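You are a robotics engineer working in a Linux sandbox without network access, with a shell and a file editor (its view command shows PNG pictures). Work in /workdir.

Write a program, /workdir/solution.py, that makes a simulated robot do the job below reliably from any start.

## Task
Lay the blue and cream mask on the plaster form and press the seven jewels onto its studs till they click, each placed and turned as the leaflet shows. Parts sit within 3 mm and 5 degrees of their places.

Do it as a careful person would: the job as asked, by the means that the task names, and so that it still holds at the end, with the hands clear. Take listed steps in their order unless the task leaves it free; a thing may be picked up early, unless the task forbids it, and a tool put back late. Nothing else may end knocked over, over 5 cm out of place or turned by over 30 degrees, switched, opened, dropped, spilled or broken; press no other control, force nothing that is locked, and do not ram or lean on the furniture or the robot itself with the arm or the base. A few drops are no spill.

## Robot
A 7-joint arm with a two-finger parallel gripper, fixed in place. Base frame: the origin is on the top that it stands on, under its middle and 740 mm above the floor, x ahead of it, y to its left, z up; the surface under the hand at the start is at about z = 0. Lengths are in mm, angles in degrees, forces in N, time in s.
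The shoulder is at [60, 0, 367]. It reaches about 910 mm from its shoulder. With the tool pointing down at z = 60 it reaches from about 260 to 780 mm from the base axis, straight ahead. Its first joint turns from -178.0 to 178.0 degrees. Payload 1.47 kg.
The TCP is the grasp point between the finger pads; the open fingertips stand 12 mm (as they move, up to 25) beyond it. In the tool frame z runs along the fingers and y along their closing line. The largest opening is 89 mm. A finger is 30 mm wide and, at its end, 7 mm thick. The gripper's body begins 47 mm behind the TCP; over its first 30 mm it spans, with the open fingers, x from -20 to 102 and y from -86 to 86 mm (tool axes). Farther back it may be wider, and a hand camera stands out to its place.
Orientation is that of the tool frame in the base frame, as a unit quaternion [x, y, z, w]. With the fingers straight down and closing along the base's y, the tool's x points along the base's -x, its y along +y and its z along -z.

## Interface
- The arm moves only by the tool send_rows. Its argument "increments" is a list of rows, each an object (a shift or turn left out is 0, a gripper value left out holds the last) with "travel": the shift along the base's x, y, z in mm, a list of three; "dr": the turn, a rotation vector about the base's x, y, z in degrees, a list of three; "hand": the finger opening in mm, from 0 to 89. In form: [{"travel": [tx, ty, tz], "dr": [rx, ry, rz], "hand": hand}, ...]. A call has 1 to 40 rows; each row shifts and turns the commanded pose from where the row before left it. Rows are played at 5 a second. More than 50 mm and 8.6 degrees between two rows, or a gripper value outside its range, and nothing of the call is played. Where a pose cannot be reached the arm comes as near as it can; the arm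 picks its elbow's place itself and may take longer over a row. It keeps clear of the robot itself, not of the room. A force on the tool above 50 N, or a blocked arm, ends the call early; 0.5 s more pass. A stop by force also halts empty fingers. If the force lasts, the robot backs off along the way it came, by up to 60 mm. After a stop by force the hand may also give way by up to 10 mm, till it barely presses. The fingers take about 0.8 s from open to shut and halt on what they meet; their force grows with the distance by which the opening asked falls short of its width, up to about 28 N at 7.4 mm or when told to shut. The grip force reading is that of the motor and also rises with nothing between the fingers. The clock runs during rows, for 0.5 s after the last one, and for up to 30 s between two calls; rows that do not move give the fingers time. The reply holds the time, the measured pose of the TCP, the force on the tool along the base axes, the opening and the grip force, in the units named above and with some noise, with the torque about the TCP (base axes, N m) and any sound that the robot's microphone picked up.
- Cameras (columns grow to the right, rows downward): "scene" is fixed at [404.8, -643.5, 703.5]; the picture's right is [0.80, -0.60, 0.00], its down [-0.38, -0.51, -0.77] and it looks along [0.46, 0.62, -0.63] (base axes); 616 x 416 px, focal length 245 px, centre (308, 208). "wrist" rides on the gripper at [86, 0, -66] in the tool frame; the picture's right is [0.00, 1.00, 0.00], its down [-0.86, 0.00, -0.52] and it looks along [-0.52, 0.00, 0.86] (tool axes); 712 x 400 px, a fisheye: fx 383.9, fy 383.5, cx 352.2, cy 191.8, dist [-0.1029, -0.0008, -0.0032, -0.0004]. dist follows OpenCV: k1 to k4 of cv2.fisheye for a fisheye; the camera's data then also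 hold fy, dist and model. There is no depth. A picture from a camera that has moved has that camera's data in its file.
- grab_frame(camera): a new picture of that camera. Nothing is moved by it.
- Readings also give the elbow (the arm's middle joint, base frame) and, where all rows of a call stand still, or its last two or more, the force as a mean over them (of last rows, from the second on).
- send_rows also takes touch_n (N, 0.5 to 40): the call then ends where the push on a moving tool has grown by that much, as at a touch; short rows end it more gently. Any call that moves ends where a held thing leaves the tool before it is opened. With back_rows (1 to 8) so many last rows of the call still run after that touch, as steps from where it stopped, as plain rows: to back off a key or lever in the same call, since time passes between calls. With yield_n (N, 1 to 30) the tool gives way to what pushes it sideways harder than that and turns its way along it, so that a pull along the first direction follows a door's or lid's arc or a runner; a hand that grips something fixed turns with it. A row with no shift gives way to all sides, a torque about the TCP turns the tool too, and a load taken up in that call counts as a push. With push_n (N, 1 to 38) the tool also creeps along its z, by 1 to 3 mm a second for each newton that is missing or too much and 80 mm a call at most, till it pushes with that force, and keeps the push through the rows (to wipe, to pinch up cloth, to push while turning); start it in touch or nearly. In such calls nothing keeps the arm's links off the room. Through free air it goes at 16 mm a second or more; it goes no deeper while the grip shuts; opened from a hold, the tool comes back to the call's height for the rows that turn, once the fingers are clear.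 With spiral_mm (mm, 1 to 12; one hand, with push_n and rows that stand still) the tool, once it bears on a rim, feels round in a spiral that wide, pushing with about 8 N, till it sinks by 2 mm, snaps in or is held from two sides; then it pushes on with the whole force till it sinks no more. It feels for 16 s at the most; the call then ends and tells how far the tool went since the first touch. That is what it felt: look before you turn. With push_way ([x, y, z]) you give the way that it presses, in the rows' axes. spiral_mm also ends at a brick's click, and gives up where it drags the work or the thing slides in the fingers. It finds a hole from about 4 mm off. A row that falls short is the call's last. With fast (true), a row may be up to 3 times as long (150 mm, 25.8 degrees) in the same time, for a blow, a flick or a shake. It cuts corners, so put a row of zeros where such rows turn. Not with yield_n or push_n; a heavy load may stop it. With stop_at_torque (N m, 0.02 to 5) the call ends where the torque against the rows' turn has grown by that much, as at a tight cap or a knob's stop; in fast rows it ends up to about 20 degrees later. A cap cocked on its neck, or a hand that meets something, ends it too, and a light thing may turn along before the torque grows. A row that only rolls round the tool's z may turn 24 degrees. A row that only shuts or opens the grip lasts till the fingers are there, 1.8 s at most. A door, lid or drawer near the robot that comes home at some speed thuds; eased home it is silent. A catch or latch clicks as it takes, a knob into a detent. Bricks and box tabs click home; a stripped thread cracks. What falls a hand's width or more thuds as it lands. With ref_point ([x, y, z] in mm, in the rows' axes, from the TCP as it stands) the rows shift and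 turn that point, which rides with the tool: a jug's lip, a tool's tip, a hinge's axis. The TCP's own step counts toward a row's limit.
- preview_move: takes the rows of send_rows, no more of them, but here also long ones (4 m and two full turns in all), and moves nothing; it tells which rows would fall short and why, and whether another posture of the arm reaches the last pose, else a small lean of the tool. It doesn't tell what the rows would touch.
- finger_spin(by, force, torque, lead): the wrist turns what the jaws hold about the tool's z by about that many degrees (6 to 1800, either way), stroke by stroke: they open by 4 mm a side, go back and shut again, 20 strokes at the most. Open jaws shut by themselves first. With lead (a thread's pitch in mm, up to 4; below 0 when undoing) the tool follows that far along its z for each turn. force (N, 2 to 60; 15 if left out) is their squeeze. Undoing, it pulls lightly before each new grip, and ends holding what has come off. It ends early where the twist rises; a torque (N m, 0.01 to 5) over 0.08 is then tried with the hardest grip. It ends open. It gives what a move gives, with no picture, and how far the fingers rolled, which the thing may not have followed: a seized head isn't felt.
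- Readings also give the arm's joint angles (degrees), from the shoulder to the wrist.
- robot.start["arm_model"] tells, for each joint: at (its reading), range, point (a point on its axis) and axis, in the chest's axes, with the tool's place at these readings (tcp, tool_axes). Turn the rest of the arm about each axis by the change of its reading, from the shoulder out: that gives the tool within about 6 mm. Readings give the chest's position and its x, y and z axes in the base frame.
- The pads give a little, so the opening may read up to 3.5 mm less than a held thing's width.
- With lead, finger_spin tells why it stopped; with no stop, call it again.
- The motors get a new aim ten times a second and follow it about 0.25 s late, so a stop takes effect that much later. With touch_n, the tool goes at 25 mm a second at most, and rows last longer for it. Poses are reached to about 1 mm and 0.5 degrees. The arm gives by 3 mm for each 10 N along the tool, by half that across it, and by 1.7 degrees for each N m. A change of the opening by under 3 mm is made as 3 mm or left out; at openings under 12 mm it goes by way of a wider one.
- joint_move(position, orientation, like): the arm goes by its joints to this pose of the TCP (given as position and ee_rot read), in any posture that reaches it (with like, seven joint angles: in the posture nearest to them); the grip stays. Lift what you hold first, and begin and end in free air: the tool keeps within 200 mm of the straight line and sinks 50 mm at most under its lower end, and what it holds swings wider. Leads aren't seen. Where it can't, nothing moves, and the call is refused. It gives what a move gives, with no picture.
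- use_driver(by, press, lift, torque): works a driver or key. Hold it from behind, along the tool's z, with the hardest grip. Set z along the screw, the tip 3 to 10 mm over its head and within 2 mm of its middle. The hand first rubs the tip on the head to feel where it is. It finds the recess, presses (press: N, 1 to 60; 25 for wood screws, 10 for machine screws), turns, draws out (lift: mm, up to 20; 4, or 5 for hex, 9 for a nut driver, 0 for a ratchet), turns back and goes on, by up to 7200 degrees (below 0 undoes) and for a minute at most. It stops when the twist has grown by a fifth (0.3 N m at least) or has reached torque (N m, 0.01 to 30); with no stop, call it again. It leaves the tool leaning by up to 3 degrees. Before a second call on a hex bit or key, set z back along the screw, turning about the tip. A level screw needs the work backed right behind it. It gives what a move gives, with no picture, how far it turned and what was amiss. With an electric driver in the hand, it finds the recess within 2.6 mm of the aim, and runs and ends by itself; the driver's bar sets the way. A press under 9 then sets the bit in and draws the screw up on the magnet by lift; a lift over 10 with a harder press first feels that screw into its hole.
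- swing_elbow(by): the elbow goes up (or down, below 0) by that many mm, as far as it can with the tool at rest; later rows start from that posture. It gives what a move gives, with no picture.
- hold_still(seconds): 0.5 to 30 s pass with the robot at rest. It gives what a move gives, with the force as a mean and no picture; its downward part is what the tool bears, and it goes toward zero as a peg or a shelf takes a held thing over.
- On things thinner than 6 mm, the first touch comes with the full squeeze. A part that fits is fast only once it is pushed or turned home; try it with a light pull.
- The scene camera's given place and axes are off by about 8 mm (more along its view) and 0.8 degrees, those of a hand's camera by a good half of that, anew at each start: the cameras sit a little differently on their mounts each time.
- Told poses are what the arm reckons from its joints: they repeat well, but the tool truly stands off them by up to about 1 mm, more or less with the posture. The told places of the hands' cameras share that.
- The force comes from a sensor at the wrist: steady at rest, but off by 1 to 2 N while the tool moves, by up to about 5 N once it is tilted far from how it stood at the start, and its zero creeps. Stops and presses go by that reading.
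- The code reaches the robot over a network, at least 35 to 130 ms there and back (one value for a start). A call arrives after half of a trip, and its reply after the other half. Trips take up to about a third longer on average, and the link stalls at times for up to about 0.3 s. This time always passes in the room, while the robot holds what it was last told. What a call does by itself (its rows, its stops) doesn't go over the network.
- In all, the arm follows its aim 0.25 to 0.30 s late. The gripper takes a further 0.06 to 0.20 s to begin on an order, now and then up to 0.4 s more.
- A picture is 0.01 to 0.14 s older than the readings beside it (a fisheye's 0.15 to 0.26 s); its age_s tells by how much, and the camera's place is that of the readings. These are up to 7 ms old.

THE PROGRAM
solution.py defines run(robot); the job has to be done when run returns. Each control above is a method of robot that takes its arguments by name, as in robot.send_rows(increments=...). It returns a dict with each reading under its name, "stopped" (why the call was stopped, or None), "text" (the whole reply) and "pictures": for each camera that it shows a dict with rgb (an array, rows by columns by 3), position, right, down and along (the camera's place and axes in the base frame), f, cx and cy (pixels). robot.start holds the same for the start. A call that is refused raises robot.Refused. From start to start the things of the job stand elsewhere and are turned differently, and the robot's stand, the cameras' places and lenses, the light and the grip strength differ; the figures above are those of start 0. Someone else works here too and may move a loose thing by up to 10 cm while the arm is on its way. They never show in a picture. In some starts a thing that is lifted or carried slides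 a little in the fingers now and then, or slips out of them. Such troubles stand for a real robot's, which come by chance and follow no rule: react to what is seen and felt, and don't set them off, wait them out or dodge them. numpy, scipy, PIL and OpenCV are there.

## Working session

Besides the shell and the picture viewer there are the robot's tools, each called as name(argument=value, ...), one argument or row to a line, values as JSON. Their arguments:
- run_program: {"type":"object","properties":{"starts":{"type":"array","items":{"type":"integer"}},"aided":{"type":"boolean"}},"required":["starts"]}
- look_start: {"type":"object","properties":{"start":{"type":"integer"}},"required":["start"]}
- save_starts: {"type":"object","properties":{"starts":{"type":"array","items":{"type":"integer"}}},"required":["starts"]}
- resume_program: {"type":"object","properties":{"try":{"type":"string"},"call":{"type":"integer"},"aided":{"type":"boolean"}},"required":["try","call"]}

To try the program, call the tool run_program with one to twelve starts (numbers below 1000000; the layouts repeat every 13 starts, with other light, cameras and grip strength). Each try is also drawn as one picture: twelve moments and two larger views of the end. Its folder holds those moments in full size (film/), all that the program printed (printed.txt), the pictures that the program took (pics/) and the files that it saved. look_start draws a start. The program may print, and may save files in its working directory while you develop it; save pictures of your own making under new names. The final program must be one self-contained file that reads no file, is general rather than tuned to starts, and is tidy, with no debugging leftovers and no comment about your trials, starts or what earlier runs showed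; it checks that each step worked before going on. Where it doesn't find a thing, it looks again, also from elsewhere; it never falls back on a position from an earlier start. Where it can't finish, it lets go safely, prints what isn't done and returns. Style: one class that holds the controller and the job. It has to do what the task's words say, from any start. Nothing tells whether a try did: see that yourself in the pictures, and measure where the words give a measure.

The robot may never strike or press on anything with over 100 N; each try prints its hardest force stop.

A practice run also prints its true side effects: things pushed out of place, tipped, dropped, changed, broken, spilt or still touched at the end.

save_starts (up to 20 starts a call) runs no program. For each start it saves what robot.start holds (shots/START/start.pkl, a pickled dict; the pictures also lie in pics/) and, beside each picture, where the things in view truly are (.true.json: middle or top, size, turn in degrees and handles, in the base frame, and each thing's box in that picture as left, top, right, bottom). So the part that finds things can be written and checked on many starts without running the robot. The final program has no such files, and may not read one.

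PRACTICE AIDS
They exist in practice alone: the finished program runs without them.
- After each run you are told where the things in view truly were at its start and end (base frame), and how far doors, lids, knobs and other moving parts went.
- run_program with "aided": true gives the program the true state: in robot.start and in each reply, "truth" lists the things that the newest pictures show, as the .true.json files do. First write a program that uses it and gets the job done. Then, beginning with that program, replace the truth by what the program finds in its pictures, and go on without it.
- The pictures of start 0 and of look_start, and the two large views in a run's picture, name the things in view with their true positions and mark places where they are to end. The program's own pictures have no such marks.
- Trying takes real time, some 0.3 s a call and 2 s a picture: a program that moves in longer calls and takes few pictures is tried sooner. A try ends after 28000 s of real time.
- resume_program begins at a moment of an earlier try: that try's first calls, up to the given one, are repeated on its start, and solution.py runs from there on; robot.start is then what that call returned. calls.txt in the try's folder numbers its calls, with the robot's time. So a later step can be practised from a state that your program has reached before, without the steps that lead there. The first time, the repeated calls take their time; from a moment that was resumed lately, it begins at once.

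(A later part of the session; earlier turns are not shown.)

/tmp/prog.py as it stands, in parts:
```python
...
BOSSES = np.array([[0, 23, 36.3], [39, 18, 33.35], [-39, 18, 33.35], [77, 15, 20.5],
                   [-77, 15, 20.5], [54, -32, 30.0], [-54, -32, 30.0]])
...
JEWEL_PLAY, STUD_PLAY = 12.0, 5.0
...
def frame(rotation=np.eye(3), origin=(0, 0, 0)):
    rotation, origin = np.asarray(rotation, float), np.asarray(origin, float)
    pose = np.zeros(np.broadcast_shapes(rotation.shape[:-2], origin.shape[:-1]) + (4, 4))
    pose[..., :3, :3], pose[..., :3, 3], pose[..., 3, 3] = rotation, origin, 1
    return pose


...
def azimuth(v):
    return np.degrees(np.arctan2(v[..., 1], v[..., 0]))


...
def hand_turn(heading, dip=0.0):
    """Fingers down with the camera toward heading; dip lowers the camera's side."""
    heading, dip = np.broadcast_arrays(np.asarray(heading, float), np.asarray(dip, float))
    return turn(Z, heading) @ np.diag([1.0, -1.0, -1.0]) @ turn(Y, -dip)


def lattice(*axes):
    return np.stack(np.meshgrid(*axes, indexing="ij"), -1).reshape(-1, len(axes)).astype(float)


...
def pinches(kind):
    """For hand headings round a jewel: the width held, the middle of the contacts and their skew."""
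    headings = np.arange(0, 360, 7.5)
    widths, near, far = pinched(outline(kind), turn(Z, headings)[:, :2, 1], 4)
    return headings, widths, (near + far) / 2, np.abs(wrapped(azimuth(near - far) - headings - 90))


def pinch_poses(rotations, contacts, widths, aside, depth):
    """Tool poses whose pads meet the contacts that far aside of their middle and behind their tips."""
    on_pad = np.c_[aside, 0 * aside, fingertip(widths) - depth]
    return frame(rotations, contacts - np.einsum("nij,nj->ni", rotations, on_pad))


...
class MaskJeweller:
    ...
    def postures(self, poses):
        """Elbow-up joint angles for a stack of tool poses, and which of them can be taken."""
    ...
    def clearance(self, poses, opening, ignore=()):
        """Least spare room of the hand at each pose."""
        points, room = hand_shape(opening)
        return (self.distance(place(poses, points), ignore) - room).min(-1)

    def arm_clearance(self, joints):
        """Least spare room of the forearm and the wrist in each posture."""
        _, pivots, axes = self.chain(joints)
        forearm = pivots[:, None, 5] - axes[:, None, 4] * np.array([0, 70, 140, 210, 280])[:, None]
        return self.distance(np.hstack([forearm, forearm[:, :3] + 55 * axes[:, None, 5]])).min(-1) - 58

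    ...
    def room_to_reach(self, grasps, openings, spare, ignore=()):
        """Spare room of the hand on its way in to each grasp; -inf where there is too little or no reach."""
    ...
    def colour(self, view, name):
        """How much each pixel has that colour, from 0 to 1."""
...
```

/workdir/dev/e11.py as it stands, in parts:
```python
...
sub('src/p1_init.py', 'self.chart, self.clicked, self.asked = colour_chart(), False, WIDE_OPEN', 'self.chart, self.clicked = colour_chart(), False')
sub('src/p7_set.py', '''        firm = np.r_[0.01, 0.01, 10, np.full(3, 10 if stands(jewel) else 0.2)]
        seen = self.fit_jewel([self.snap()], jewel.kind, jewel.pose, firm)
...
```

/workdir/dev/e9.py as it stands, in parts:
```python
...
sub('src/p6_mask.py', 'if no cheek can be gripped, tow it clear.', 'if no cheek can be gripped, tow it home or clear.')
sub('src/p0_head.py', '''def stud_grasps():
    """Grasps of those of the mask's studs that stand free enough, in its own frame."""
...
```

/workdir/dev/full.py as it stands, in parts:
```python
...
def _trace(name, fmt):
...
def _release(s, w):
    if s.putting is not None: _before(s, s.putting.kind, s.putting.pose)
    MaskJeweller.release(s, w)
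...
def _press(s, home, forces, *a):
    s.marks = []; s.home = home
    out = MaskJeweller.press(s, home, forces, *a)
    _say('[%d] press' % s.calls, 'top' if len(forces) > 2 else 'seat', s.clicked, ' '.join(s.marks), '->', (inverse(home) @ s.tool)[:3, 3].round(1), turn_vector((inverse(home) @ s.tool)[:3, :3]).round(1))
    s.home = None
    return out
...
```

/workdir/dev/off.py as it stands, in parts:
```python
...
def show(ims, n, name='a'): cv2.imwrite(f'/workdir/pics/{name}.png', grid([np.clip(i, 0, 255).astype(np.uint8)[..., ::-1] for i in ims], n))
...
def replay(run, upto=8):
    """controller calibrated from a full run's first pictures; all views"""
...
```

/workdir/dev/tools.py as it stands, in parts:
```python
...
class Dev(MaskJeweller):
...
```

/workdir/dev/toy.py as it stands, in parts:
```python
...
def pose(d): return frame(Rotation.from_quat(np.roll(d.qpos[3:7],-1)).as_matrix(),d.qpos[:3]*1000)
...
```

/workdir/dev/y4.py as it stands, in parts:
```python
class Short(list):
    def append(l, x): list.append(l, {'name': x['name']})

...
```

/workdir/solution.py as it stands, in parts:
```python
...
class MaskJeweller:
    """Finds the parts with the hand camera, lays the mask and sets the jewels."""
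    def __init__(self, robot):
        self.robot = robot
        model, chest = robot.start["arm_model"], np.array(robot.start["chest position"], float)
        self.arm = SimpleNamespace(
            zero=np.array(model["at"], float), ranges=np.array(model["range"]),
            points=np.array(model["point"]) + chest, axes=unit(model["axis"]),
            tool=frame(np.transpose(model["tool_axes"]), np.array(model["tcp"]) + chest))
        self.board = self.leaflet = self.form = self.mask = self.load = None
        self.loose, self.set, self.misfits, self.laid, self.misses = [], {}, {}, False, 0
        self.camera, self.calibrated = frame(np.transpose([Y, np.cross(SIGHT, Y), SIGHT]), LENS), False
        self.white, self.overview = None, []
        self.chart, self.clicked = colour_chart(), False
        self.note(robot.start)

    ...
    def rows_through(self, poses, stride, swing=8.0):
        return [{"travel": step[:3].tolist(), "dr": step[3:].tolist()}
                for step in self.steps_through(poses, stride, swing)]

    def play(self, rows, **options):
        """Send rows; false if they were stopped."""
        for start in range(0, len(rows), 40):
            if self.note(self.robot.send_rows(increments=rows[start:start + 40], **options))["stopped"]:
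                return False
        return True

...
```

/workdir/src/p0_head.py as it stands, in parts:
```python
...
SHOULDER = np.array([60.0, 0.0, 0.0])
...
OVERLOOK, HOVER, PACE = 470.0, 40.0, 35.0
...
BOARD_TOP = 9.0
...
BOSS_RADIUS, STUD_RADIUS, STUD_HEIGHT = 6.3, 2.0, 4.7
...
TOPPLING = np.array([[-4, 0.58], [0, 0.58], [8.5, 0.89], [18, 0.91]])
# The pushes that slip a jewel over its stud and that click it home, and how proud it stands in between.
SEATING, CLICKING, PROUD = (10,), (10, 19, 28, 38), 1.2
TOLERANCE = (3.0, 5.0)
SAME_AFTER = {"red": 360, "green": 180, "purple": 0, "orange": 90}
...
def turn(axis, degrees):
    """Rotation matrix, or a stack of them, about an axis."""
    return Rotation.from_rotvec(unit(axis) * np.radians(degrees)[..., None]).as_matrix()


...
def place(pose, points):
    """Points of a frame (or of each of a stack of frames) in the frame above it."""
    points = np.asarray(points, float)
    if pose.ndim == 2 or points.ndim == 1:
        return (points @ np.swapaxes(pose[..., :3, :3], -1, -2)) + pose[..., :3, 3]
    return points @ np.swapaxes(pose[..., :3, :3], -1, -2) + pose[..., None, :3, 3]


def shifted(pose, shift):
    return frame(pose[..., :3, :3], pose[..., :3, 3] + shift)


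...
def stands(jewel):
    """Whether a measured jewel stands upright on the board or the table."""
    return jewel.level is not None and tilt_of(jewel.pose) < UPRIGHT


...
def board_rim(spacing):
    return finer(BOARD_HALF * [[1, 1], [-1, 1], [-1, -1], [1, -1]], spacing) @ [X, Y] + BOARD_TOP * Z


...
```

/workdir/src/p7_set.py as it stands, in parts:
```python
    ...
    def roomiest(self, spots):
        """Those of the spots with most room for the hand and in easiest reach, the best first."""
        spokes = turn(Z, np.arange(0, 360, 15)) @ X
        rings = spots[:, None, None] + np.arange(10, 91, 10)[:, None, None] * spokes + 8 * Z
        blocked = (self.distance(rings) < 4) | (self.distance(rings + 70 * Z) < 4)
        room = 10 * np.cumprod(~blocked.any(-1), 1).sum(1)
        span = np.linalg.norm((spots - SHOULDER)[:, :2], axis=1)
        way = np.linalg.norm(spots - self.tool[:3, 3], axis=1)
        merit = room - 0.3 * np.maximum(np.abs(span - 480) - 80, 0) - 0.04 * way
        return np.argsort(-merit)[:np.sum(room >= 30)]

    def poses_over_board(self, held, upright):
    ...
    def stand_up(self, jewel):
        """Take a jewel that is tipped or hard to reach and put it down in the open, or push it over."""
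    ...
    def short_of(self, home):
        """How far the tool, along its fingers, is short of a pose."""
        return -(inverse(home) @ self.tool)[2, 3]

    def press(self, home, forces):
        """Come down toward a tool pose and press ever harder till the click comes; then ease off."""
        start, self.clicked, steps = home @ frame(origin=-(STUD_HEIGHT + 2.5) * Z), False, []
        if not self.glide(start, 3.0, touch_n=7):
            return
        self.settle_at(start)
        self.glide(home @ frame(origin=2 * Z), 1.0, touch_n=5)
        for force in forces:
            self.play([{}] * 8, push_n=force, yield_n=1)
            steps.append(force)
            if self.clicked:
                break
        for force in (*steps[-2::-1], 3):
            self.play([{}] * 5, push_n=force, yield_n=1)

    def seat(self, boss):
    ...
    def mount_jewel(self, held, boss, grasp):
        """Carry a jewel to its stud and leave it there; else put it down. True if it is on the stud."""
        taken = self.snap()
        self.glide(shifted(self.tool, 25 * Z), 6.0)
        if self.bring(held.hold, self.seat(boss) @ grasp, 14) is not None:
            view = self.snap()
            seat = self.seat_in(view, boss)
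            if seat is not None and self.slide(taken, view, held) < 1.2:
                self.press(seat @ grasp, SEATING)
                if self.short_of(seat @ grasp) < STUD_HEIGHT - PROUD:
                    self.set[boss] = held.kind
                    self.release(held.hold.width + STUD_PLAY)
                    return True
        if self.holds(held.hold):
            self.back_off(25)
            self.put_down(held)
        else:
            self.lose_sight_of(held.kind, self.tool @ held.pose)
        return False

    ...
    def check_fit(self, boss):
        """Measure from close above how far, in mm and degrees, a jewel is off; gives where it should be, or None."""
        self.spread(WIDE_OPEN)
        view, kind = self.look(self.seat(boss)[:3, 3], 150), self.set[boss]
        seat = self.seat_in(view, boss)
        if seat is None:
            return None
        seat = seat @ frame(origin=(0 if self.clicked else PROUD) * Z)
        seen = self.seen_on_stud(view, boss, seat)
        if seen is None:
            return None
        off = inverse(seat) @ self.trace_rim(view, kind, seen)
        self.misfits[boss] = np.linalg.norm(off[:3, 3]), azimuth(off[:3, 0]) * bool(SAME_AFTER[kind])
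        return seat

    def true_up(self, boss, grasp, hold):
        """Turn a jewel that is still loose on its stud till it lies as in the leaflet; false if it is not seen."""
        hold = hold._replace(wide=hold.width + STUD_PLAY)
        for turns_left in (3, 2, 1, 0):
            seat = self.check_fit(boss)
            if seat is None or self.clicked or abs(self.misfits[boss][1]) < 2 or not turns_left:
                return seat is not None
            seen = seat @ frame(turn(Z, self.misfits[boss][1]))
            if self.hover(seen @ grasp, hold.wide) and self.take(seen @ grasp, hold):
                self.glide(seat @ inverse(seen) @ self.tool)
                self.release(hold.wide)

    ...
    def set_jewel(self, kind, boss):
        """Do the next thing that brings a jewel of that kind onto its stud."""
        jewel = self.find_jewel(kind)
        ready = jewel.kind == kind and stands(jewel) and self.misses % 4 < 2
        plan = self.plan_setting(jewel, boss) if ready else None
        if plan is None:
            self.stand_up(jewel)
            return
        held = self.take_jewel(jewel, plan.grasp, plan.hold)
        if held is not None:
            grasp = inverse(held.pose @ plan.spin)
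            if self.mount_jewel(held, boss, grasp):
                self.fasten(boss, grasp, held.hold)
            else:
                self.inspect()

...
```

```bash
cd /workdir; cat > /tmp/a.py <<'E'
from dev.off import *
s,get,L=replay('048_start127')
for i in (67,72,77):
    v=get(i); s.joints=L[i]['joints']; s.laid=True
    print([(j.kind,j.pose[:3,3].round(0),round(azimuth(j.pose[:3,0]))) for j in s.loose])
    j=[j for j in s.loose if j.kind=='green']
    if not j: continue
    jewel=j[0]; boss=2
    headings, widths, middles, skews = pinches(jewel.kind)
    square = np.flatnonzero((skews < 2) & (widths < widths.min() + 0.5) & (headings % 15 == 0))
    way, aside, height = lattice(square, (0, -3, 3, -6, 6, -9, 9), (2.5, 3.3, 4.2)).T
    way, width = way.astype(int), widths[square].mean()
    grasps = pinch_poses(hand_turn(headings[way]), np.c_[middles[way], height], widths[way], aside, 0.0)
    taking = s.room_to_reach(jewel.pose @ grasps, (width + JEWEL_PLAY, width), 1.5, [jewel])
    setting = s.room_to_reach(s.mask @ frame(origin=BOSSES[boss]) @ grasps, (width + STUD_PLAY, width), -1.5)
    print(taking.reshape(2,-1)); print(setting.reshape(2,-1))
    P=jewel.pose@grasps[[0,21]]
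    for back in (-3,40):
        Q=P@frame(origin=-back*Z); jj,fine=s.postures(Q); print(jj,fine,s.clearance(Q,29,[jewel]),s.arm_clearance(jj))
    P=s.mask @ frame(origin=BOSSES[boss])@grasps[[0,21]]
    for back in (-3,40):
        Q=P@frame(origin=-back*Z); jj,fine=s.postures(Q); print('set',Q[0,:3,3],jj,fine,s.clearance(Q,22),s.arm_clearance(jj))
E
dev/py /tmp/a.py
```

```text
[('purple', array([391., 160.,   6.]), -1), ('orange', array([405., 194.,   9.]), 65), ('orange', array([514., 161.,   5.]), 57), ('purple', array([420., 411.,   9.]), 3)]
[('purple', array([391., 160.,   6.]), -1), ('orange', array([405., 194.,   9.]), 65), ('orange', array([514., 161.,   5.]), 57), ('purple', array([420., 411.,   9.]), 3)]
[('purple', array([391., 160.,   6.]), -1), ('orange', array([405., 194.,   9.]), 65), ('orange', array([514., 161.,   5.]), 57), ('purple', array([420., 411.,   9.]), 3)]
```

```bash
cd /workdir; sed -i 's/(67,72,77)/(66,71,76)/' /tmp/a.py; dev/py /tmp/a.py
```

```text
[('purple', array([391., 160.,   6.]), -1), ('orange', array([405., 194.,   9.]), 65), ('orange', array([514., 161.,   5.]), 57), ('purple', array([420., 411.,   9.]), 3), ('green', array([-78., 443.,   0.]), 34)]
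[[-inf -inf -inf -inf -inf -inf -inf -inf -inf -inf -inf -inf -inf -inf -inf -inf -inf -inf -inf -inf -inf]
 [-inf -inf -inf -inf -inf -inf -inf -inf -inf -inf -inf -inf -inf -inf -inf -inf -inf -inf -inf -inf -inf]]
[[-0.44 -0.42  0.48 -0.74  0.06  0.79 -0.49  0.31  0.35 -0.23 -0.06  0.25 -0.78 -0.18  0.72 -0.78 -0.18  0.72 -0.23 -0.06  0.25]
 [-0.44 -0.42  0.48 -0.49  0.31  0.35 -0.74  0.06  0.79 -0.78 -0.18  0.72 -0.23 -0.06  0.25 -0.23 -0.06  0.25 -0.78 -0.18  0.72]]
[[ 107.27   35.41   -0.    127.35   -0.     17.25   73.24]
 [ 107.27   35.41   -0.    127.35   -0.     17.25 -106.75]] [ True  True] [-7.1 -7.1] [53.97 53.95]
[[ 107.27   28.18   -0.    129.16   -0.     22.66   73.24]
 [ 107.27   28.18   -0.    129.16   -0.     22.66 -106.75]] [ True  True] [ 5.22 33.77] [41.49 41.46]
set [220.6  278.19  81.67] [[  60.23    9.3    -0.26  158.75   -0.88   12.11   60.87]
 [  60.24    9.3    -0.26  158.75   -0.88   12.11 -119.12]] [ True  True] [-1.71 -1.71] [76.43 76.43]
set [220.51 278.38 124.67] [[  60.07   -1.07    0.01  159.3    -0.6    21.94   60.67]
 [  60.07   -1.08    0.01  159.3    -0.6    21.93 -119.32]] [ True  True] [25.08 25.08] [68.08 68.08]
[('purple', array([391., 160.,   6.]), -1), ('orange', array([405., 194.,   9.]), 65), ('orange', array([514., 161.,   5.]), 57), ('purple', array([420., 411.,   9.]), 3), ('green', array([-41., 384.,   9.]), 23)]
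[[-inf -inf -inf -inf -inf -inf -inf -inf -inf -inf -inf -inf -inf -inf -inf -inf -inf -inf -inf -inf -inf]
 [-inf -inf -inf -inf -inf -inf -inf -inf -inf -inf -inf -inf -inf -inf -inf -inf -inf -inf -inf -inf -inf]]
[[-0.44 -0.42  0.48 -0.74  0.06  0.79 -0.49  0.31  0.35 -0.23 -0.06  0.25 -0.78 -0.18  0.72 -0.78 -0.18  0.72 -0.23 -0.06  0.25]
 [-0.44 -0.42  0.48 -0.49  0.31  0.35 -0.74  0.06  0.79 -0.78 -0.18  0.72 -0.23 -0.06  0.25 -0.23 -0.06  0.25 -0.78 -0.18  0.72]]
[[104.77  27.51  -0.   141.87  -0.    10.62  81.81]
 [104.78  27.52  -0.   141.87  -0.    10.62 -98.18]] [ True  True] [-0.23 -0.23] [19.57 19.54]
[[104.77  18.99  -0.   143.64  -0.01  17.37  81.81]
 [104.78  18.99  -0.   143.64  -0.01  17.37 -98.18]] [ True  True] [42.77 42.77] [7.62 7.59]
set [220.6  278.19  81.67] [[  60.23    9.3    -0.26  158.75   -0.88   12.11   60.87]
 [  60.24    9.3    -0.26  158.75   -0.88   12.11 -119.12]] [ True  True] [-1.71 -1.71] [76.43 76.43]
set [220.51 278.38 124.67] [[  60.07   -1.07    0.01  159.3    -0.6    21.94   60.67]
 [  60.07   -1.08    0.01  159.3    -0.6    21.93 -119.32]] [ True  True] [25.08 25.08] [68.08 68.08]
[('purple', array([391., 160.,   6.]), -1), ('orange', array([405., 194.,   9.]), 65), ('orange', array([514., 161.,   5.]), 57), ('purple', array([420., 411.,   9.]), 3), ('green', array([-61., 383.,   9.]), 108)]
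[[-inf -inf -inf -inf -inf -inf -inf -inf -inf -inf -inf -inf -inf -inf -inf -inf -inf -inf -inf -inf -inf]
 [-inf -inf -inf -inf -inf -inf -inf -inf -inf -inf -inf -inf -inf -inf -inf -inf -inf -inf -inf -inf -inf]]
[[-0.44 -0.42  0.48 -0.74  0.06  0.79 -0.49  0.31  0.35 -0.23 -0.06  0.25 -0.78 -0.18  0.72 -0.78 -0.18  0.72 -0.23 -0.06  0.25]
 [-0.44 -0.42  0.48 -0.49  0.31  0.35 -0.74  0.06  0.79 -0.78 -0.18  0.72 -0.23 -0.06  0.25 -0.23 -0.06  0.25 -0.78 -0.18  0.72]]
[[107.5   27.91  -0.   140.95  -0.    11.14  -0.02]
 [107.5   27.91  -0.   140.96  -0.    11.13 179.98]] [ True False] [-0.23 -0.23] [11.55 11.51]
[[107.5   19.5   -0.   142.71  -0.01  17.8   -0.02]
 [107.5   19.49  -0.   142.72  -0.01  17.79 179.98]] [ True False] [42.77 42.77] [-0.81 -0.85]
set [220.6  278.19  81.67] [[  60.23    9.3    -0.26  158.75   -0.88   12.11   60.87]
 [  60.24    9.3    -0.26  158.75   -0.88   12.11 -119.12]] [ True  True] [-1.71 -1.71] [76.43 76.43]
set [220.51 278.38 124.67] [[  60.07   -1.07    0.01  159.3    -0.6    21.94   60.67]
 [  60.07   -1.08    0.01  159.3    -0.6    21.93 -119.32]] [ True  True] [25.08 25.08] [68.08 68.08]
```

```bash
cd /workdir; grep -h -B2 -A1 "robot's body" runs/04[4-8]*/trace.txt | cut -c1-250 | head -60; cat dev/sub.py
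```

```text
[403|70] plan_righting purple tilt 172 hand 36 pitch -136
[415|71] take True want 18.8 got 18.8
[420|72] play stopped: stopped in row 3: the arm was blocked (arm near the robot's body); the commanded pose is now the measured one
   let go at tilt, fall, off (74, 23.1, 6.9) [-102.1  382.7   41.2] yaw 102.2 tilt 74.3 hand 62
[423|72] play stopped: stopped in row 1: the arm was blocked (arm near the robot's body); the commanded pose is now the measured one
[425|72] straighten 
--
[234|53] inspect {0 t4 z59} least share 0.58
[234|53] plan_righting green tilt 0 hand 8 pitch 8
[237|53] play stopped: stopped in row 13: the arm was blocked (arm near the robot's body); the commanded pose is now the measured one
[237|53] travel FAILED [191.1 173.7  76.9] yaw -6.3 tilt 172.0 stopped in row 13: the arm was blocked (arm near the robot's body); the commanded pose is now the measured one
[237|53] take_jewel FAILED (0.58, [0.1, 0.8])
def sub(f,a,b,n=1):
    f='/workdir/src/'+f if '/' not in f else f
    t=open(f).read(); assert t.count(a)==n,(f,a,t.count(a)); open(f,'w').write(t.replace(a,b))
def cut(f,a,b,new):
    """replace from the start of a up to the start of b (None: to the end)"""
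    f='/workdir/src/'+f if '/' not in f else f
    t=open(f).read(); i=t.index(a); j=len(t) if b is None else t.index(b,i+1); open(f,'w').write(t[:i]+new+t[j:])
```

```bash
cd /workdir; rm -rf src_048; cp -r src src_048; cat > /tmp/e.py <<'E'
from dev.sub import *
sub('p0_head.py','''# The pushes that slip a jewel over its stud and that click it home, and how proud it stands in between.
SEATING, CLICKING, PROUD = (10,), (10, 19, 28, 38), 1.2
''','''# The pushes that slip a jewel over its stud and that click it home, and how far the work may give under them.
SEATING, CLICKING, GIVE = (10,), (10, 19, 28, 38), 10.0
# How proud a jewel stands before the click: as a rule, at the most, and when it has missed its stud.
PROUD, PROUDEST, PERCHED = 1.2, 1.8, 2.8
''')
sub('p1_job.py' if False else [f for f in __import__('os').listdir('/workdir/src') if f.startswith('p1')][0],'''        self.white, self.overview = None, []
''','''        self.white, self.overview, self.awkward = None, [], []
''')
sub('p7_set.py','''        merit = room - 0.3 * np.maximum(np.abs(span - 480) - 80, 0) - 0.04 * way
        return np.argsort(-merit)[:np.sum(room >= 30)]
''','''        joints, fine = self.postures(frame(hand_turn(azimuth(spots - SHOULDER)), spots + (HOVER + 25) * Z))
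        cramped = np.maximum(70 - self.arm_clearance(joints) * fine, 0)
        tried = sum(np.linalg.norm(spots - spot, axis=1) < 60 for spot in self.awkward)
        order = np.argsort(0.3 * np.maximum(np.abs(span - 480) - 80, 0) + 0.04 * way + cramped + 60 * tried - room)
        return order[room[order] >= 30]
''')
sub('p7_set.py','''            if self.clicked:
                break
        for force in (*steps[-2::-1], 3):
            self.play([{}] * 5, push_n=force, yield_n=1)
''','''            if self.clicked or self.short_of(home) < -GIVE:
                break
        for force in (*steps[-2::-1], 3):
            self.play([{}] * 5, push_n=force, yield_n=1)

    def feel_for_stud(self, home):
        """Rub a jewel that has met the top of its stud round in a small circle till it drops on."""
        dropped = min(self.short_of(home) - 0.8, PROUDEST)
        for pose in shifted(self.tool, 1.4 * turn(Z, np.arange(0, 361, 60)) @ X):
            self.play(self.rows_through([pose], 0.7) + [{}], push_n=6)
            if self.short_of(home) < dropped:
                break
        self.play([{}] * 5, push_n=3, yield_n=1)
''')
sub('p7_set.py','''                if self.short_of(seat @ grasp) < STUD_HEIGHT - PROUD:
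''','''                if PROUDEST < self.short_of(seat @ grasp) < STUD_HEIGHT + 0.5:
                    self.feel_for_stud(seat @ grasp)
                if self.short_of(seat @ grasp) < PERCHED:
''')
sub('p7_set.py','''        """Measure from close above how far, in mm and degrees, a jewel is off; gives where it should be, or None."""
''','''        """Measure from close above how far, in mm and degrees, a jewel is off; gives its seat if it is on its stud."""
''')
sub('p7_set.py','''bool(SAME_AFTER[kind])
        return seat
''','''bool(SAME_AFTER[kind])
        return seat if self.misfits[boss][0] < TOLERANCE[0] else None
''')
sub('p7_set.py','''lies as in the leaflet; false if it is not seen."""''','''lies as in the leaflet; false if it is not on."""''')
sub('p7_set.py','''        if plan is None:
            self.stand_up(jewel)
''','''        if plan is None:
            self.awkward += [jewel.pose[:3, 3]] if stands(jewel) else []
            self.stand_up(jewel)
''')
E
dev/py /tmp/e.py; python3 dev/lint.py
cat >> dev/full.py <<'E'
_trace('feel_for_stud', lambda s, o, h: '%.1f' % s.short_of(h))
E
cat > /tmp/a.py <<'E'
from dev.off import *
import time
s,get,L=replay('048_start127')
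for i in (61,66,71):
    v=get(i); s.joints=L[i]['joints']; s.laid=True
    spots = place(s.board, lattice(np.arange(-360, 361, 20), np.arange(-90, 91, 20), (BOARD_TOP,)))
    t=time.time(); print(spots[s.roomiest(spots)[:60:6]][:,:2].round().tolist(), time.time()-t)
    spots=place(s.board,board_rim(20)); print(spots[s.roomiest(spots)[:60:6]][:,:2].round().tolist())
E
dev/py /tmp/a.py
cat > dev/e3.py <<'E'

def _press3(s, home, forces):
    if len(forces) == 1:
        s.trial = getattr(s, 'trial', 0) + 1
        s.cheat = s.trial in (2, 5, 8, 11)
        if s.cheat:
            home = shifted(home, 3.2 * turn(Z, 100 * s.trial) @ X)
        elif s.trial % 2:
            home = shifted(home, 2.3 * turn(Z, 100 * s.trial) @ X)
    _press(s, home, forces)
Dev.press = _press3
Dev.short_of = lambda s, home: 0.5 if getattr(s, 'cheat', False) and s.tag == 'mount_jewel' else MaskJeweller.short_of(s, home)
E
cat src/p*.py dev/tools.py dev/full.py dev/e3.py > solution.py; grep -n "s.tag = " dev/full.py | cut -c1-200; grep -n "mount_jewel" dev/full.py | cut -c1-100
```

```text
unused ['__init__']
attrs once []
unused local board_edges {'eye'}
unused local finger_edges {'eye'}
[[459.0, 284.0], [519.0, 264.0], [519.0, 304.0], [579.0, 244.0], [479.0, 264.0], [559.0, 244.0], [559.0, 324.0], [579.0, 304.0], [599.0, 284.0], [439.0, 324.0]] 0.23552775382995605
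[[619.0, 164.0], [659.0, 204.0], [659.0, 284.0], [319.0, 424.0], [459.0, 164.0], [219.0, 424.0], [119.0, 424.0], [-101.0, 425.0], [19.0, 425.0], [339.0, 164.0]]
[[80.0, 364.0], [480.0, 324.0], [500.0, 284.0], [540.0, 284.0], [520.0, 344.0], [440.0, 284.0], [60.0, 364.0], [560.0, 324.0], [580.0, 304.0], [540.0, 384.0]] 0.22054648399353027
[[620.0, 164.0], [660.0, 184.0], [660.0, 224.0], [340.0, 424.0], [580.0, 424.0], [220.0, 424.0], [580.0, 164.0], [660.0, 384.0], [560.0, 164.0], [-140.0, 384.0]]
[[79.0, 364.0], [479.0, 324.0], [499.0, 284.0], [539.0, 284.0], [59.0, 384.0], [439.0, 284.0], [579.0, 264.0], [559.0, 244.0], [619.0, 204.0], [199.0, 384.0]] 0.18538403511047363
[[619.0, 164.0], [659.0, 184.0], [279.0, 424.0], [339.0, 424.0], [579.0, 424.0], [19.0, 424.0], [499.0, 424.0], [459.0, 164.0], [479.0, 424.0], [339.0, 164.0]]
9:        s.tag = name if name in ('study', 'find_mask', 'find_form', 'carry_mask', 'mount_jewel', 'stand_up', 'look_round') else s.tag
9:        s.tag = name if name in ('study', 'find_mask', 'find_form', 'carry_mask', 'mount_jewel', '
```

```bash
cd /workdir; python3 - <<'E'
t=open('dev/e3.py').read()
t=t.replace(" and s.tag == 'mount_jewel'","")
t+='''
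def _rel3(s, w):
    s.cheat = False
    _release(s, w)
Dev.release = _rel3
'''
open('dev/e3.py','w').write(t)
E
cat src/p*.py dev/tools.py dev/full.py dev/e3.py > solution.py
```

```text
(no output)
```

run_program(
  starts=[124,127],
  aided=true,
)

```text
start 124: the program ran to its end; ended at 863 s after 522 calls; force stops 0; side effects: jw disc4 on the floor; picture: runs/051_start124/film.png
truly, at the start (base frame, mm): plaster face form middle [566.0, 194.0, 37.0], turned -135.0 degrees; blue and cream mask middle [788.0, 313.0, 32.0], turned -122.0 degrees; red teardrop jewel middle [391.0, -142.0, 16.0], turned -121.0 degrees; green pointed jewel middle [492.0, 240.0, 16.0], turned -128.0 degrees; green pointed jewel middle [415.0, -105.0, 16.0], turned -2.0 degrees; purple round jewel middle [370.0, 10.0, 16.0], turned -98.0 degrees; purple round jewel middle [618.0, 57.0, 16.0], turned 42.0 degrees; orange square jewel middle [433.0, -39.0, 16.0], turned 167.0 degrees; orange square jewel middle [378.0, 166.0, 7.0], turned -24.0 degrees; jewel project board middle [592.0, 169.0, 5.0], turned -135.0 degrees; jewel leaflet middle [725.0, -73.0, 133.0], turned -140.0 degrees
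truly, at the end (base frame, mm): plaster face form middle [566.0, 194.0, 37.0], turned -135.0 degrees; blue and cream mask middle [567.0, 193.0, 46.0], turned -135.0 degrees; red teardrop jewel middle [586.0, 174.0, 67.0], turned -135.0 degrees; green pointed jewel middle [608.0, 208.0, 64.0], turned 46.0 degrees; green pointed jewel middle [552.0, 153.0, 64.0], turned 44.0 degrees; purple round jewel middle [523.0, 128.0, 51.0], turned -55.0 degrees; orange square jewel middle [433.0, -39.0, 16.0], turned 167.0 degrees; orange square jewel middle [378.0, 166.0, 7.0], turned -24.0 degrees; jewel leaflet middle [725.0, -73.0, 133.0], turned -140.0 degrees
Traceback (most recent call last):
  File "solution.py", line 2000, in _work
    try: MaskJeweller.work(s)
         ~~~~~~~~~~~~~~~~~^^^
  File "solution.py", line 1875, in work
    self.set_jewel(kind, boss)
    ~~~~~~~~~~~~~~^^^^^^^^^^^^
  File "solution.py", line 1849, in set_jewel
    jewel = self.find_jewel(kind)
  File "solution.py", line 1326, in find_jewel
    raise RuntimeError(f"no {kind} jewel was found")
RuntimeError: no purple jewel was found

Stopped: no purple jewel was found.
Not done: stud 5 lacks its purple jewel; stud 6 lacks its orange jewel; stud 7 lacks its orange jewel.

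start 127: the program ran to its end; ended at 1843 s after 1152 calls; force stops 0; side effects: none; picture: runs/051_start127/film.png
truly, at the start (base frame, mm): plaster face form middle [260.0, 259.0, 37.0], turned 0.0 degrees; blue and cream mask middle [14.0, 276.0, 32.0], turned 6.0 degrees; red teardrop jewel middle [657.0, 280.0, 16.0], turned -75.0 degrees; green pointed jewel middle [223.0, 139.0, 7.0], turned -27.0 degrees; green pointed jewel middle [582.0, 344.0, 16.0], turned -142.0 degrees; purple round jewel middle [392.0, 156.0, 11.0], turned -78.0 degrees; purple round jewel middle [420.0, 411.0, 16.0], turned 167.0 degrees; orange square jewel middle [514.0, 157.0, 11.0], turned -122.0 degrees; orange square jewel middle [406.0, 195.0, 16.0], turned -26.0 degrees; jewel leaflet middle [224.0, 572.0, 133.0], turned 2.0 degrees; jewel project board middle [260.0, 295.0, 5.0], turned 0.0 degrees
truly, at the end (base frame, mm): plaster face form middle [261.0, 259.0, 37.0], turned 0.0 degrees; blue and cream mask middle [261.0, 261.0, 46.0], turned 0.0 degrees; red teardrop jewel middle [261.0, 287.0, 67.0], turned -1.0 degrees; green pointed jewel middle [222.0, 279.0, 64.0], turned 179.0 degrees; green pointed jewel middle [300.0, 279.0, 64.0], turned -179.0 degrees; purple round jewel middle [184.0, 276.0, 51.0], turned -157.0 degrees; purple round jewel middle [338.0, 276.0, 51.0], turned 127.0 degrees; orange square jewel middle [207.0, 229.0, 61.0], turned -90.0 degrees; orange square jewel middle [315.0, 229.0, 61.0], turned 0.0 degrees; jewel project board middle [260.0, 295.0, 5.0], turned 0.0 degrees; jewel leaflet middle [224.0, 572.0, 133.0], turned 2.0 degrees
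Done: the mask is on the form with all seven jewels.
```

```bash
cd /workdir; for r in runs/051*; do echo == $r; grep -E "feel|press|misfit|NONE|FAILED|identify|plan_r|let go|HEARD|stopped|take False" $r/trace.txt | cut -c1-150 | tail -n +8; done
```

```text
== runs/051_start124
[157] press seat False t:-7.1 t:-3.6 10:-3.6 3:-3.8 -> [-0.  -0.4 -3.8] [-0.4 -0.   0. ]
[160|40] feel_for_stud 0.5
[168|41] check_fit misfit 0: 0.2/0.0 {0 t0 z62}
[186] press top True t:-6.3 t:-0.7 10:-0.4 19:-0.3 28:0.9! 19:0.9 10:0.8 3:0.7 -> [-0.9  1.3  0.7] [ 0.1  0.  -0.2]
[223] press seat False t:-6.7 t:-3.0 10:-0.8 3:-0.9 -> [ 1.3  0.6 -0.9] [-0.   0.1  0.3]
[231|49] check_fit misfit 1: 0.2/0.2 {0 t0 z59}
[247] press top True t:-8.2 t:-0.7 10:-0.5 19:-0.2 28:0.6! 19:0.6 10:0.5 3:0.4 -> [-1.4 -0.9  0.4] [-0.1 -0.3  0.3]
[259|53] plan_righting green tilt 0 hand 0 pitch -0
   let go at tilt, fall, off (0, 1.2, -60.0) [528.2   7.3  10.2] yaw -89.6 tilt 0.2 hand 0
[293|58] identify green [528.3   7.4   8.8] yaw 90.9 tilt 1.0 share 0.85 views 3{green  [528   7  16] y90 t0}
[318] press seat False t:-6.7 t:-3.6 10:-0.8 3:-0.9 -> [ 0.1 -1.4 -0.9] [ 0.2  0.2 -0.2]
[326|62] check_fit misfit 2: 0.2/1.0 {1 t0 z59}
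[341] press top True t:-7.3 t:-1.0 10:-0.7 19:0.7! 10:0.6 3:0.5 -> [-0.7  0.7  0.5] [ 0.3 -0.2 -0. ]
[378] press seat False t:-7.0 t:-0.7 10:-0.4 3:-0.6 -> [-1.6 -0.3 -0.6] [-0.   0.2 -0.1]
[386|70] check_fit misfit 3: 0.4/-0.0 {0 t0 z46}
[398] press top True t:-7.2 t:-0.7 10:-0.5 19:0.9! 10:0.9 3:0.8 -> [-0.2 -0.1  0.8] [ 0.1 -0.3 -0.1]
[435] press seat False t:-7.4 t:-3.9 10:-3.7 3:-3.6 -> [ 0.6 -0.1 -3.6] [-0.2 -0.4  0.3]
[438] HEARD thud, thud
[443|78] check_fit NONE
FAILED Traceback (most recent call last):
== runs/051_start127
[191] press seat False t:-7.4 t:-4.2 10:-4.1 3:-3.8 -> [-0.6 -0.8 -3.8] [-0.2 -0.2  0.1]
[193|44] feel_for_stud 1.0
[201|45] check_fit misfit 0: 0.5/-0.7 {-1 t0 z62}
[215] press top True t:-7.0 t:-0.7 10:-0.4 19:0.8! 10:0.7 3:0.6 -> [-1.  -2.   0.6] [-0.1  0.   0.1]
[252] press seat False t:-7.9 t:-4.6 10:-4.5 3:-4.2 -> [-0.5  1.  -4.2] [-0.3  0.4 -0.1]
[260|53] check_fit NONE
[272|57] check_fit NONE
[284|61] check_fit NONE
[304|67] identify green [317.5 269.7  47.3] yaw -161.3 tilt 22.8 share 0.80 views 3{green  [321 271  54] y-163 t22}
[304|67] plan_righting green tilt 23 hand 7 pitch -16
   let go at tilt, fall, off (0, 0.2, -120.1) [457.5 283.9   9.2] yaw -144.1 tilt 0.3 hand 16
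[336|72] identify green [458.1 284.9   9.3] yaw 36.6 tilt 1.6 share 0.85 views 3{green  [459 285  16] y-143 t0}
[359] press seat False t:-7.2 t:-3.4 10:-1.3 3:-1.6 -> [-1.  -1.1 -1.6] [-0.1  0.1 -0. ]
[367|76] check_fit misfit 1: 0.5/1.1 {1 t0 z59}
[386] press top True t:-5.6 t:-1.3 10:-1.0 19:-0.7 28:-0.5 38:0.6! 28:0.5 19:0.4 10:0.2 3:-0.3 -> [-2.1  1.7 -0.3] [-1.4 -0.2 -0.1]
[398|80] plan_righting green tilt 148 hand 16 pitch -136
   let go at tilt, fall, off (74, -0.3, 3.2) [619.8 154.5  20.3] yaw -24.9 tilt 73.9 hand 62
[432|85] identify green [634.4 148.1   8.6] yaw -163.8 tilt 93.0 share 0.90 views 3{green  [633 154   8] y16 t90}
[432|85] plan_righting green tilt 93 hand 4 pitch 96
   let go at tilt, fall, off (74, -1.9, 2.4) [616.3 155.2  15.3] yaw -178.3 tilt 74.1 hand 22
[464|90] identify green [617.9 136.9   9.1] yaw -177.0 tilt 96.0 share 0.82 views 3{green  [618 144   8] y3 t90}
[464|90] plan_righting green tilt 96 hand 8 pitch -104
   let go at tilt, fall, off (74, -1.8, 2.8) [618.3 155.1  15.4] yaw -177.7 tilt 74.1 hand 30
[496|95] identify green [611.9 143.2  12.1] yaw 2.5 tilt 131.9 share 0.91 views 3{green  [614 148   8] y2 t130}
[496|95] plan_righting green tilt 132 hand 11 pitch -136
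   let go at tilt, fall, off (74, -1.2, 2.0) [618.1 155.6  16. ] yaw -2.0 tilt 74.2 hand 62
[530|100] identify green [616.  148.4  -0.1] yaw -6.2 tilt 1.2 share 0.87 views 3{green  [617 148   7] y-6 t0}
[530|100] plan_righting green tilt 0 hand 0 pitch -0
   let go at tilt, fall, off (1, -0.1, -99.6) [537.8 263.2   9.1] yaw -61.3 tilt 0.6 hand 0
[562|105] identify green [537.6 263.    9.4] yaw 119.0 tilt 1.1 share 0.85 views 3{green  [538 263  16] y-62 t0}
[587] press seat False t:-6.7 t:-0.8 10:-0.6 3:-0.6 -> [-0.9  0.8 -0.6] [ 0.   0.1 -0.2]
[595|109] check_fit misfit 2: 0.3/-0.7 {-1 t0 z59}
[609] press top True t:-7.1 t:-0.7 10:-0.3 19:0.9! 10:0.8 3:0.4 -> [-1.3  2.6  0.4] [ 0.1 -0.3  0.1]
   let go at tilt, fall, off (1, 0.6, -120.1) [457.8 284.    9.7] yaw -9.3 tilt 0.8 hand 0
[670|123] identify purple [457.3 284.3   9.7] yaw 1.1 tilt 3.5 share 0.75 views 3{purple [458 284  16] y158 t0}
   let go at tilt, fall, off (0, 0.1, -119.5) [458.4 283.3   9.1] yaw 5.3 tilt 0.1 hand 0
[721|133] identify purple [454.7 288.6   9.2] yaw 0.4 tilt 1.8 share 0.75 views 3{purple [456 288  16] y162 t0}
   let go at tilt, fall, off (0, 0.1, -120.6) [458.3 284.4   9.2] yaw -9.7 tilt 0.5 hand 0
[772|143] identify purple [458.5 284.4   9.4] yaw -0.5 tilt 2.4 share 0.75 views 3{purple [460 284  16] y154 t0}
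   let go at tilt, fall, off (0, -0.0, -120.2) [458.1 284.    9. ] yaw 5.9 tilt 0.4 hand 0
[823|153] identify purple [458.5 283.8   9.6] yaw 5.2 tilt 3.7 share 0.74 views 3{purple [459 285  16] y162 t0}
[848] press seat False t:-8.2 t:-4.0 10:-1.2 3:-1.4 -> [ 0.8  1.3 -1.4] [-0.1 -0.  -0.3]
[856|157] check_fit misfit 3: 0.1/0.0 {0 t0 z46}
[873] press top True t:-7.2 t:-0.9 10:-0.5 19:-0.3 28:0.9! 19:0.8 10:0.6 3:0.2 -> [-1.1  0.7  0.2] [-0.7 -0.5  0. ]
[885|161] plan_righting purple tilt 37 hand 37 pitch -0
   let go at tilt, fall, off (0, 1.1, -120.3) [457.8 284.1  10.1] yaw -53.9 tilt 0.1 hand 0
[919|166] identify purple [458.2 284.2   9.5] yaw -0.5 tilt 2.0 share 0.72 views 3{purple [459 284  16] y-134 t0}
[942] press seat False t:-7.3 t:-0.9 10:-0.7 3:-0.8 -> [-0.3  0.6 -0.8] [ 0.3  0.3 -0.4]
[950|170] check_fit misfit 4: 0.5/-0.0 {0 t0 z46}
[966] press top True t:-6.8 t:-0.7 10:-0.5 19:-0.3 28:0.9! 19:0.8 10:0.6 3:0.4 -> [-0.5 -0.   0.4] [-0.3 -0.1 -0.5]
[1003] press seat False t:-7.7 t:-3.5 10:-0.3 3:-0.6 -> [ 0.5 -1.9 -0.6] [-0.2  0.2 -0.3]
[1011|178] check_fit misfit 5: 0.5/0.1 {0 t0 z55}
[1027] press top True t:-6.7 t:-0.2 10:0.0 19:0.3 28:1.5! 19:1.5 10:1.4 3:1.1 -> [-0.5  0.1  1.1] [ 0.5 -0.2  0. ]
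[1039|182] plan_righting orange tilt 37 hand 37 pitch -0
   let go at tilt, fall, off (0, 0.8, -39.5) [517.  203.3   9.9] yaw -13.9 tilt 0.2 hand 0
[1073|187] identify orange [517.2 203.2   8.8] yaw -13.5 tilt 0.8 share 0.83 views 3{orange [518 203  16] y167 t0}
[1098] press seat False t:-7.0 t:-3.6 10:-3.5 3:-2.9 -> [-1.4 -1.5 -2.9] [ 0.2 -0.2 -0. ]
[1106|191] check_fit misfit 6: 0.1/-3.7 {-4 t0 z55}
[1125|192] check_fit misfit 6: 0.1/0.2 {0 t0 z55}
[1139] press top True t:-6.3 t:-0.2 10:0.2 19:1.4! 10:1.3 3:1.2 -> [-1.6 -2.2  1.2] [-0.1 -0.1 -0.4]
```

```bash
cd /workdir; awk -F'[][|]' '$2>=609 && $2<=850' runs/051_start127/trace.txt | cut -c1-200
```

```text
   let go at tilt, fall, off (74, -0.3, 3.2) [619.8 154.5  20.3] yaw -24.9 tilt 73.9 hand 62
   let go at tilt, fall, off (74, -1.9, 2.4) [616.3 155.2  15.3] yaw -178.3 tilt 74.1 hand 22
   let go at tilt, fall, off (74, -1.8, 2.8) [618.3 155.1  15.4] yaw -177.7 tilt 74.1 hand 30
   let go at tilt, fall, off (74, -1.2, 2.0) [618.1 155.6  16. ] yaw -2.0 tilt 74.2 hand 62
[609] press top True t:-7.1 t:-0.7 10:-0.3 19:0.9! 10:0.8 3:0.4 -> [-1.3  2.6  0.4] [ 0.1 -0.3  0.1]
[621|113] find_mask [259.7 260.   24.2] yaw -0.1 tilt 0.2{blue a [260 261  46] y0 t0} 0.89
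[621|113] follow_form rel seat [-0.9  0.3 -0.8] [-0.  -0.8  0.2]
[621|113] inspect {-1 t0 z60} {1 t0 z58} {-1 t0 z58} least share 0.69
[633|114] take True want 19.0 got 18.9
[639|116] measure_mask moved [0.9 0.6 0. ] [-0.  0.  0.] 0.59
[639|116] slide 1.3 [-1.9  0.7 20.1] y122 t0 > [-1.9 -0.5 20.1] y122 t0
[661|120] find_mask [259.6 260.1  24.3] yaw -0.1 tilt 0.2{blue a [260 261  46] y0 t0} 0.95
[661|120] follow_form rel seat [-0.3  0.4 -0.7] [-0.4 -0.1  0.1]
[661|120] inspect {-1 t0 z60} {1 t0 z58} {-1 t0 z58} least share 0.67
[670|123] identify purple [457.3 284.3   9.7] yaw 1.1 tilt 3.5 share 0.75 views 3{purple [458 284  16] y158 t0}
[682|124] take True want 19.0 got 18.9
[688|126] measure_mask moved [0.6 0.2 0. ] [-0.   0.   0.1] 0.57
[688|126] slide 1.6 [-2.7 -0.  21.1] y127 t0 > [-2.3 -0.3 21. ] y127 t0
[709|129] straighten 
[712|130] find_mask [259.5 259.9  24. ] yaw -0.1 tilt 0.2{blue a [260 261  46] y0 t0} 0.91
[712|130] follow_form rel seat [-0.3  0.4 -0.7] [ 0.2 -0.2  0.1]
[712|130] inspect {-1 t0 z60} {1 t0 z58} {-1 t0 z58} least share 0.67
[721|133] identify purple [454.7 288.6   9.2] yaw 0.4 tilt 1.8 share 0.75 views 3{purple [456 288  16] y162 t0}
[725|133] straighten 
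[735|134] take True want 19.0 got 18.9
[741|136] measure_mask moved [1.  0.3 0. ] [-0.  -0.   0.1] 0.53
[741|136] slide 1.6 [-1.6  0.  21.1] y119 t0 > [-1.9 -0.6 21.4] y119 t0
[763|140] find_mask [259.7 260.3  23.9] yaw -0.1 tilt 0.1{blue a [260 261  46] y0 t0} 0.92
[763|140] follow_form rel seat [-0.3  0.5 -0.9] [-0.3 -0.2  0.1]
[763|140] inspect {-1 t0 z60} {1 t0 z58} {-1 t0 z58} least share 0.67
[772|143] identify purple [458.5 284.4   9.4] yaw -0.5 tilt 2.4 share 0.75 views 3{purple [460 284  16] y154 t0}
[784|144] take True want 19.0 got 18.9
[790|146] measure_mask moved [0.7 0.  0. ] [-0.  -0.   0.2] 0.55
[790|146] slide 1.3 [-1.1  0.1 20.1] y126 t0 > [-1.6 -0.4 20.3] y126 t0
[812|150] find_mask [259.7 260.2  23.8] yaw -0.1 tilt 0.2{blue a [260 261  46] y0 t0} 0.88
[812|150] follow_form rel seat [-0.6  0.6 -0.8] [-0.1 -0.3  0. ]
[812|150] inspect {-1 t0 z60} {1 t0 z58} {-1 t0 z58} least share 0.65
[820|152] straighten 
[823|153] identify purple [458.5 283.8   9.6] yaw 5.2 tilt 3.7 share 0.74 views 3{purple [459 285  16] y162 t0}
[835|154] take True want 19.0 got 18.9
[841|156] measure_mask moved [0.6 0.3 0. ] [-0. -0.  0.] 0.53
[841|156] slide 0.5 [-1.9 -0.  20.4] y128 t0 > [-2.5 -0.1 20.3] y128 t0
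[848] press seat False t:-8.2 t:-4.0 10:-1.2 3:-1.4 -> [ 0.8  1.3 -1.4] [-0.1 -0.  -0.3]
```

```bash
cd /workdir; cat > /tmp/a.py <<'E'
from dev.off import *
s,get,L=replay('051_start127')
ims=[]
for i in (114,124,134,154):
    row=[]
    for k in (i,i+1):
        v=get(k); c=v.rgb[150:290,290:420]; row.append(up(c*1.5,3))
    for k in (i,i+1):
        v=get(k); t=(s.colour(v,'purple')-s.colour(v,'gold'))[150:290,290:420]; row.append(up(np.dstack([t*127+127]*3),3))
    ims+=row
show(ims,8)
E
dev/py /tmp/a.py; grep -h " slide " runs/04[5-9]*/trace.txt runs/05*/trace.txt | awk '$3>=0.9' | cut -c1-120 | sort -k3 -n
```

```text
[528|95] slide 0.9 [ 2.5 -0.3 19.5] y90 t0 > [ 2.6 -0.2 19.7] y90 t5
[558|95] slide 0.9 [ 4.2 -0.8 21.4] y7 t0 > [ 3.1 -0.4 21.4] y6 t0
[701|121] slide 0.9 [ 3.8 -0.3 20. ] y179 t0 > [ 3.4 -0.7 19.5] y-180 t0
[826|148] slide 0.9 [ 2.8 -0.2 20.4] y-34 t0 > [ 2.7  0.3 20.7] y-35 t0
[584|104] slide 1.0 [-1.5  0.8 19.8] y-81 t0 > [-3.1  0.5 21.6] y-79 t1
[420|90] slide 1.1 [ 2.1  3.6 20.3] y-119 t0 > [ 2.1  2.4 20.3] y-119 t0
[540|110] slide 1.1 [ 3.   3.1 19.7] y-120 t0 > [ 3.1  1.7 20. ] y-120 t0
[478|90] slide 1.3 [-2.6 -0.4 19.9] y-75 t0 > [-2.5 -0.3 19.8] y-76 t0
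[538|95] slide 1.3 [-2.9  0.4 20.3] y-44 t0 > [-3.   0.3 21.1] y-44 t0
[573|98] slide 1.3 [ 1.4 -0.  21. ] y-32 t0 > [ 1.2 -0.1 20.9] y-32 t1
[622|108] slide 1.3 [ 1.6  0.  19.7] y-30 t0 > [ 1.2  0.2 19.2] y-31 t1
[637|116] slide 1.3 [ 2.9  0.4 21. ] y109 t0 > [ 3.3  0.1 21.2] y108 t0
[639|116] slide 1.3 [-1.9  0.7 20.1] y122 t0 > [-1.9 -0.5 20.1] y122 t0
[686|126] slide 1.3 [ 3.6  0.7 20.7] y110 t0 > [ 4.1  0.2 20.6] y110 t0
[726|128] slide 1.3 [ 1.5  0.4 20. ] y-34 t0 > [ 1.9 -0.4 19.7] y-33 t1
[790|146] slide 1.3 [-1.1  0.1 20.1] y126 t0 > [-1.6 -0.4 20.3] y126 t0
[262|60] slide 1.4 [ 3.   2.7 21. ] y-120 t0 > [ 2.6  1.9 21.7] y-120 t0
[372|80] slide 1.4 [ 1.8  3.  21.6] y-119 t0 > [ 2.2  1.5 21.7] y-119 t0
[240|53] slide 1.6 [ 1.  -0.2 22.3] y180 t0 > [-1.2  0.6 22.5] y-179 t6
[376|75] slide 1.6 [ 2.2  0.2 22.3] y180 t0 > [ 0.9 -0.2 22.2] y180 t0
[446|80] slide 1.6 [-2.8  0.2 21.3] y-0 t0 > [-2.5  0.1 21.4] y-0 t0
[573|100] slide 1.6 [ 2.5 -0.3 21. ] y91 t0 > [ 1.8 -0.6 23.2] y90 t4
[671|123] slide 1.6 [ 3.3 -0.4 20.3] y91 t0 > [ 3.2 -0.7 20.9] y90 t0
[675|118] slide 1.6 [ 2.4 -0.  19.8] y-33 t0 > [ 2.3  0.4 19.9] y-34 t1
[680|111] slide 1.6 [ 2.9 -1.  20.8] y91 t0 > [ 2.5  0.1 22.7] y90 t0
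[688|126] slide 1.6 [-2.7 -0.  21.1] y127 t0 > [-2.3 -0.3 21. ] y127 t0
[741|136] slide 1.6 [-1.6  0.  21.1] y119 t0 > [-1.9 -0.6 21.4] y119 t0
[186|48] slide 1.7 [ 4.1  2.6 19.8] y-120 t0 > [ 4.3  2.1 20.4] y-120 t0
[586|106] slide 1.9 [ 2.7  0.8 20.3] y108 t0 > [ 3.   0.2 21.1] y107 t0
[777|138] slide 1.9 [ 1.3  0.6 19.8] y-35 t0 > [ 1.6 -0.2 20.7] y-35 t1
[445|83] slide 2.0 [-2.9 -0.1 20.5] y43 t0 > [-3.2  0.8 20.6] y42 t0
[484|85] slide 3.1 [ 6.4  0.1 21.4] y0 t0 > [ 6.7 -0.2 22. ] y0 t1
[237|52] slide 3.2 [-0.3 -0.5 21.9] y180 t0 > [-4.9 -0.2 21.7] y179 t1
[632|84] slide 4.4 [ 4.9 -0.  19.8] y0 t0 > [ 5.8 -0.1 20.2] y0 t0
[774|136] slide 4.6 [ 5.3 -0.6 20.7] y0 t0 > [ 4.6  0.6 20.6] y-0 t1
[846|167] slide 6.4 [ 2.2 -0.1 20.8] y-180 t0 > [ 2.  -0.4 20.5] y180 t0
```

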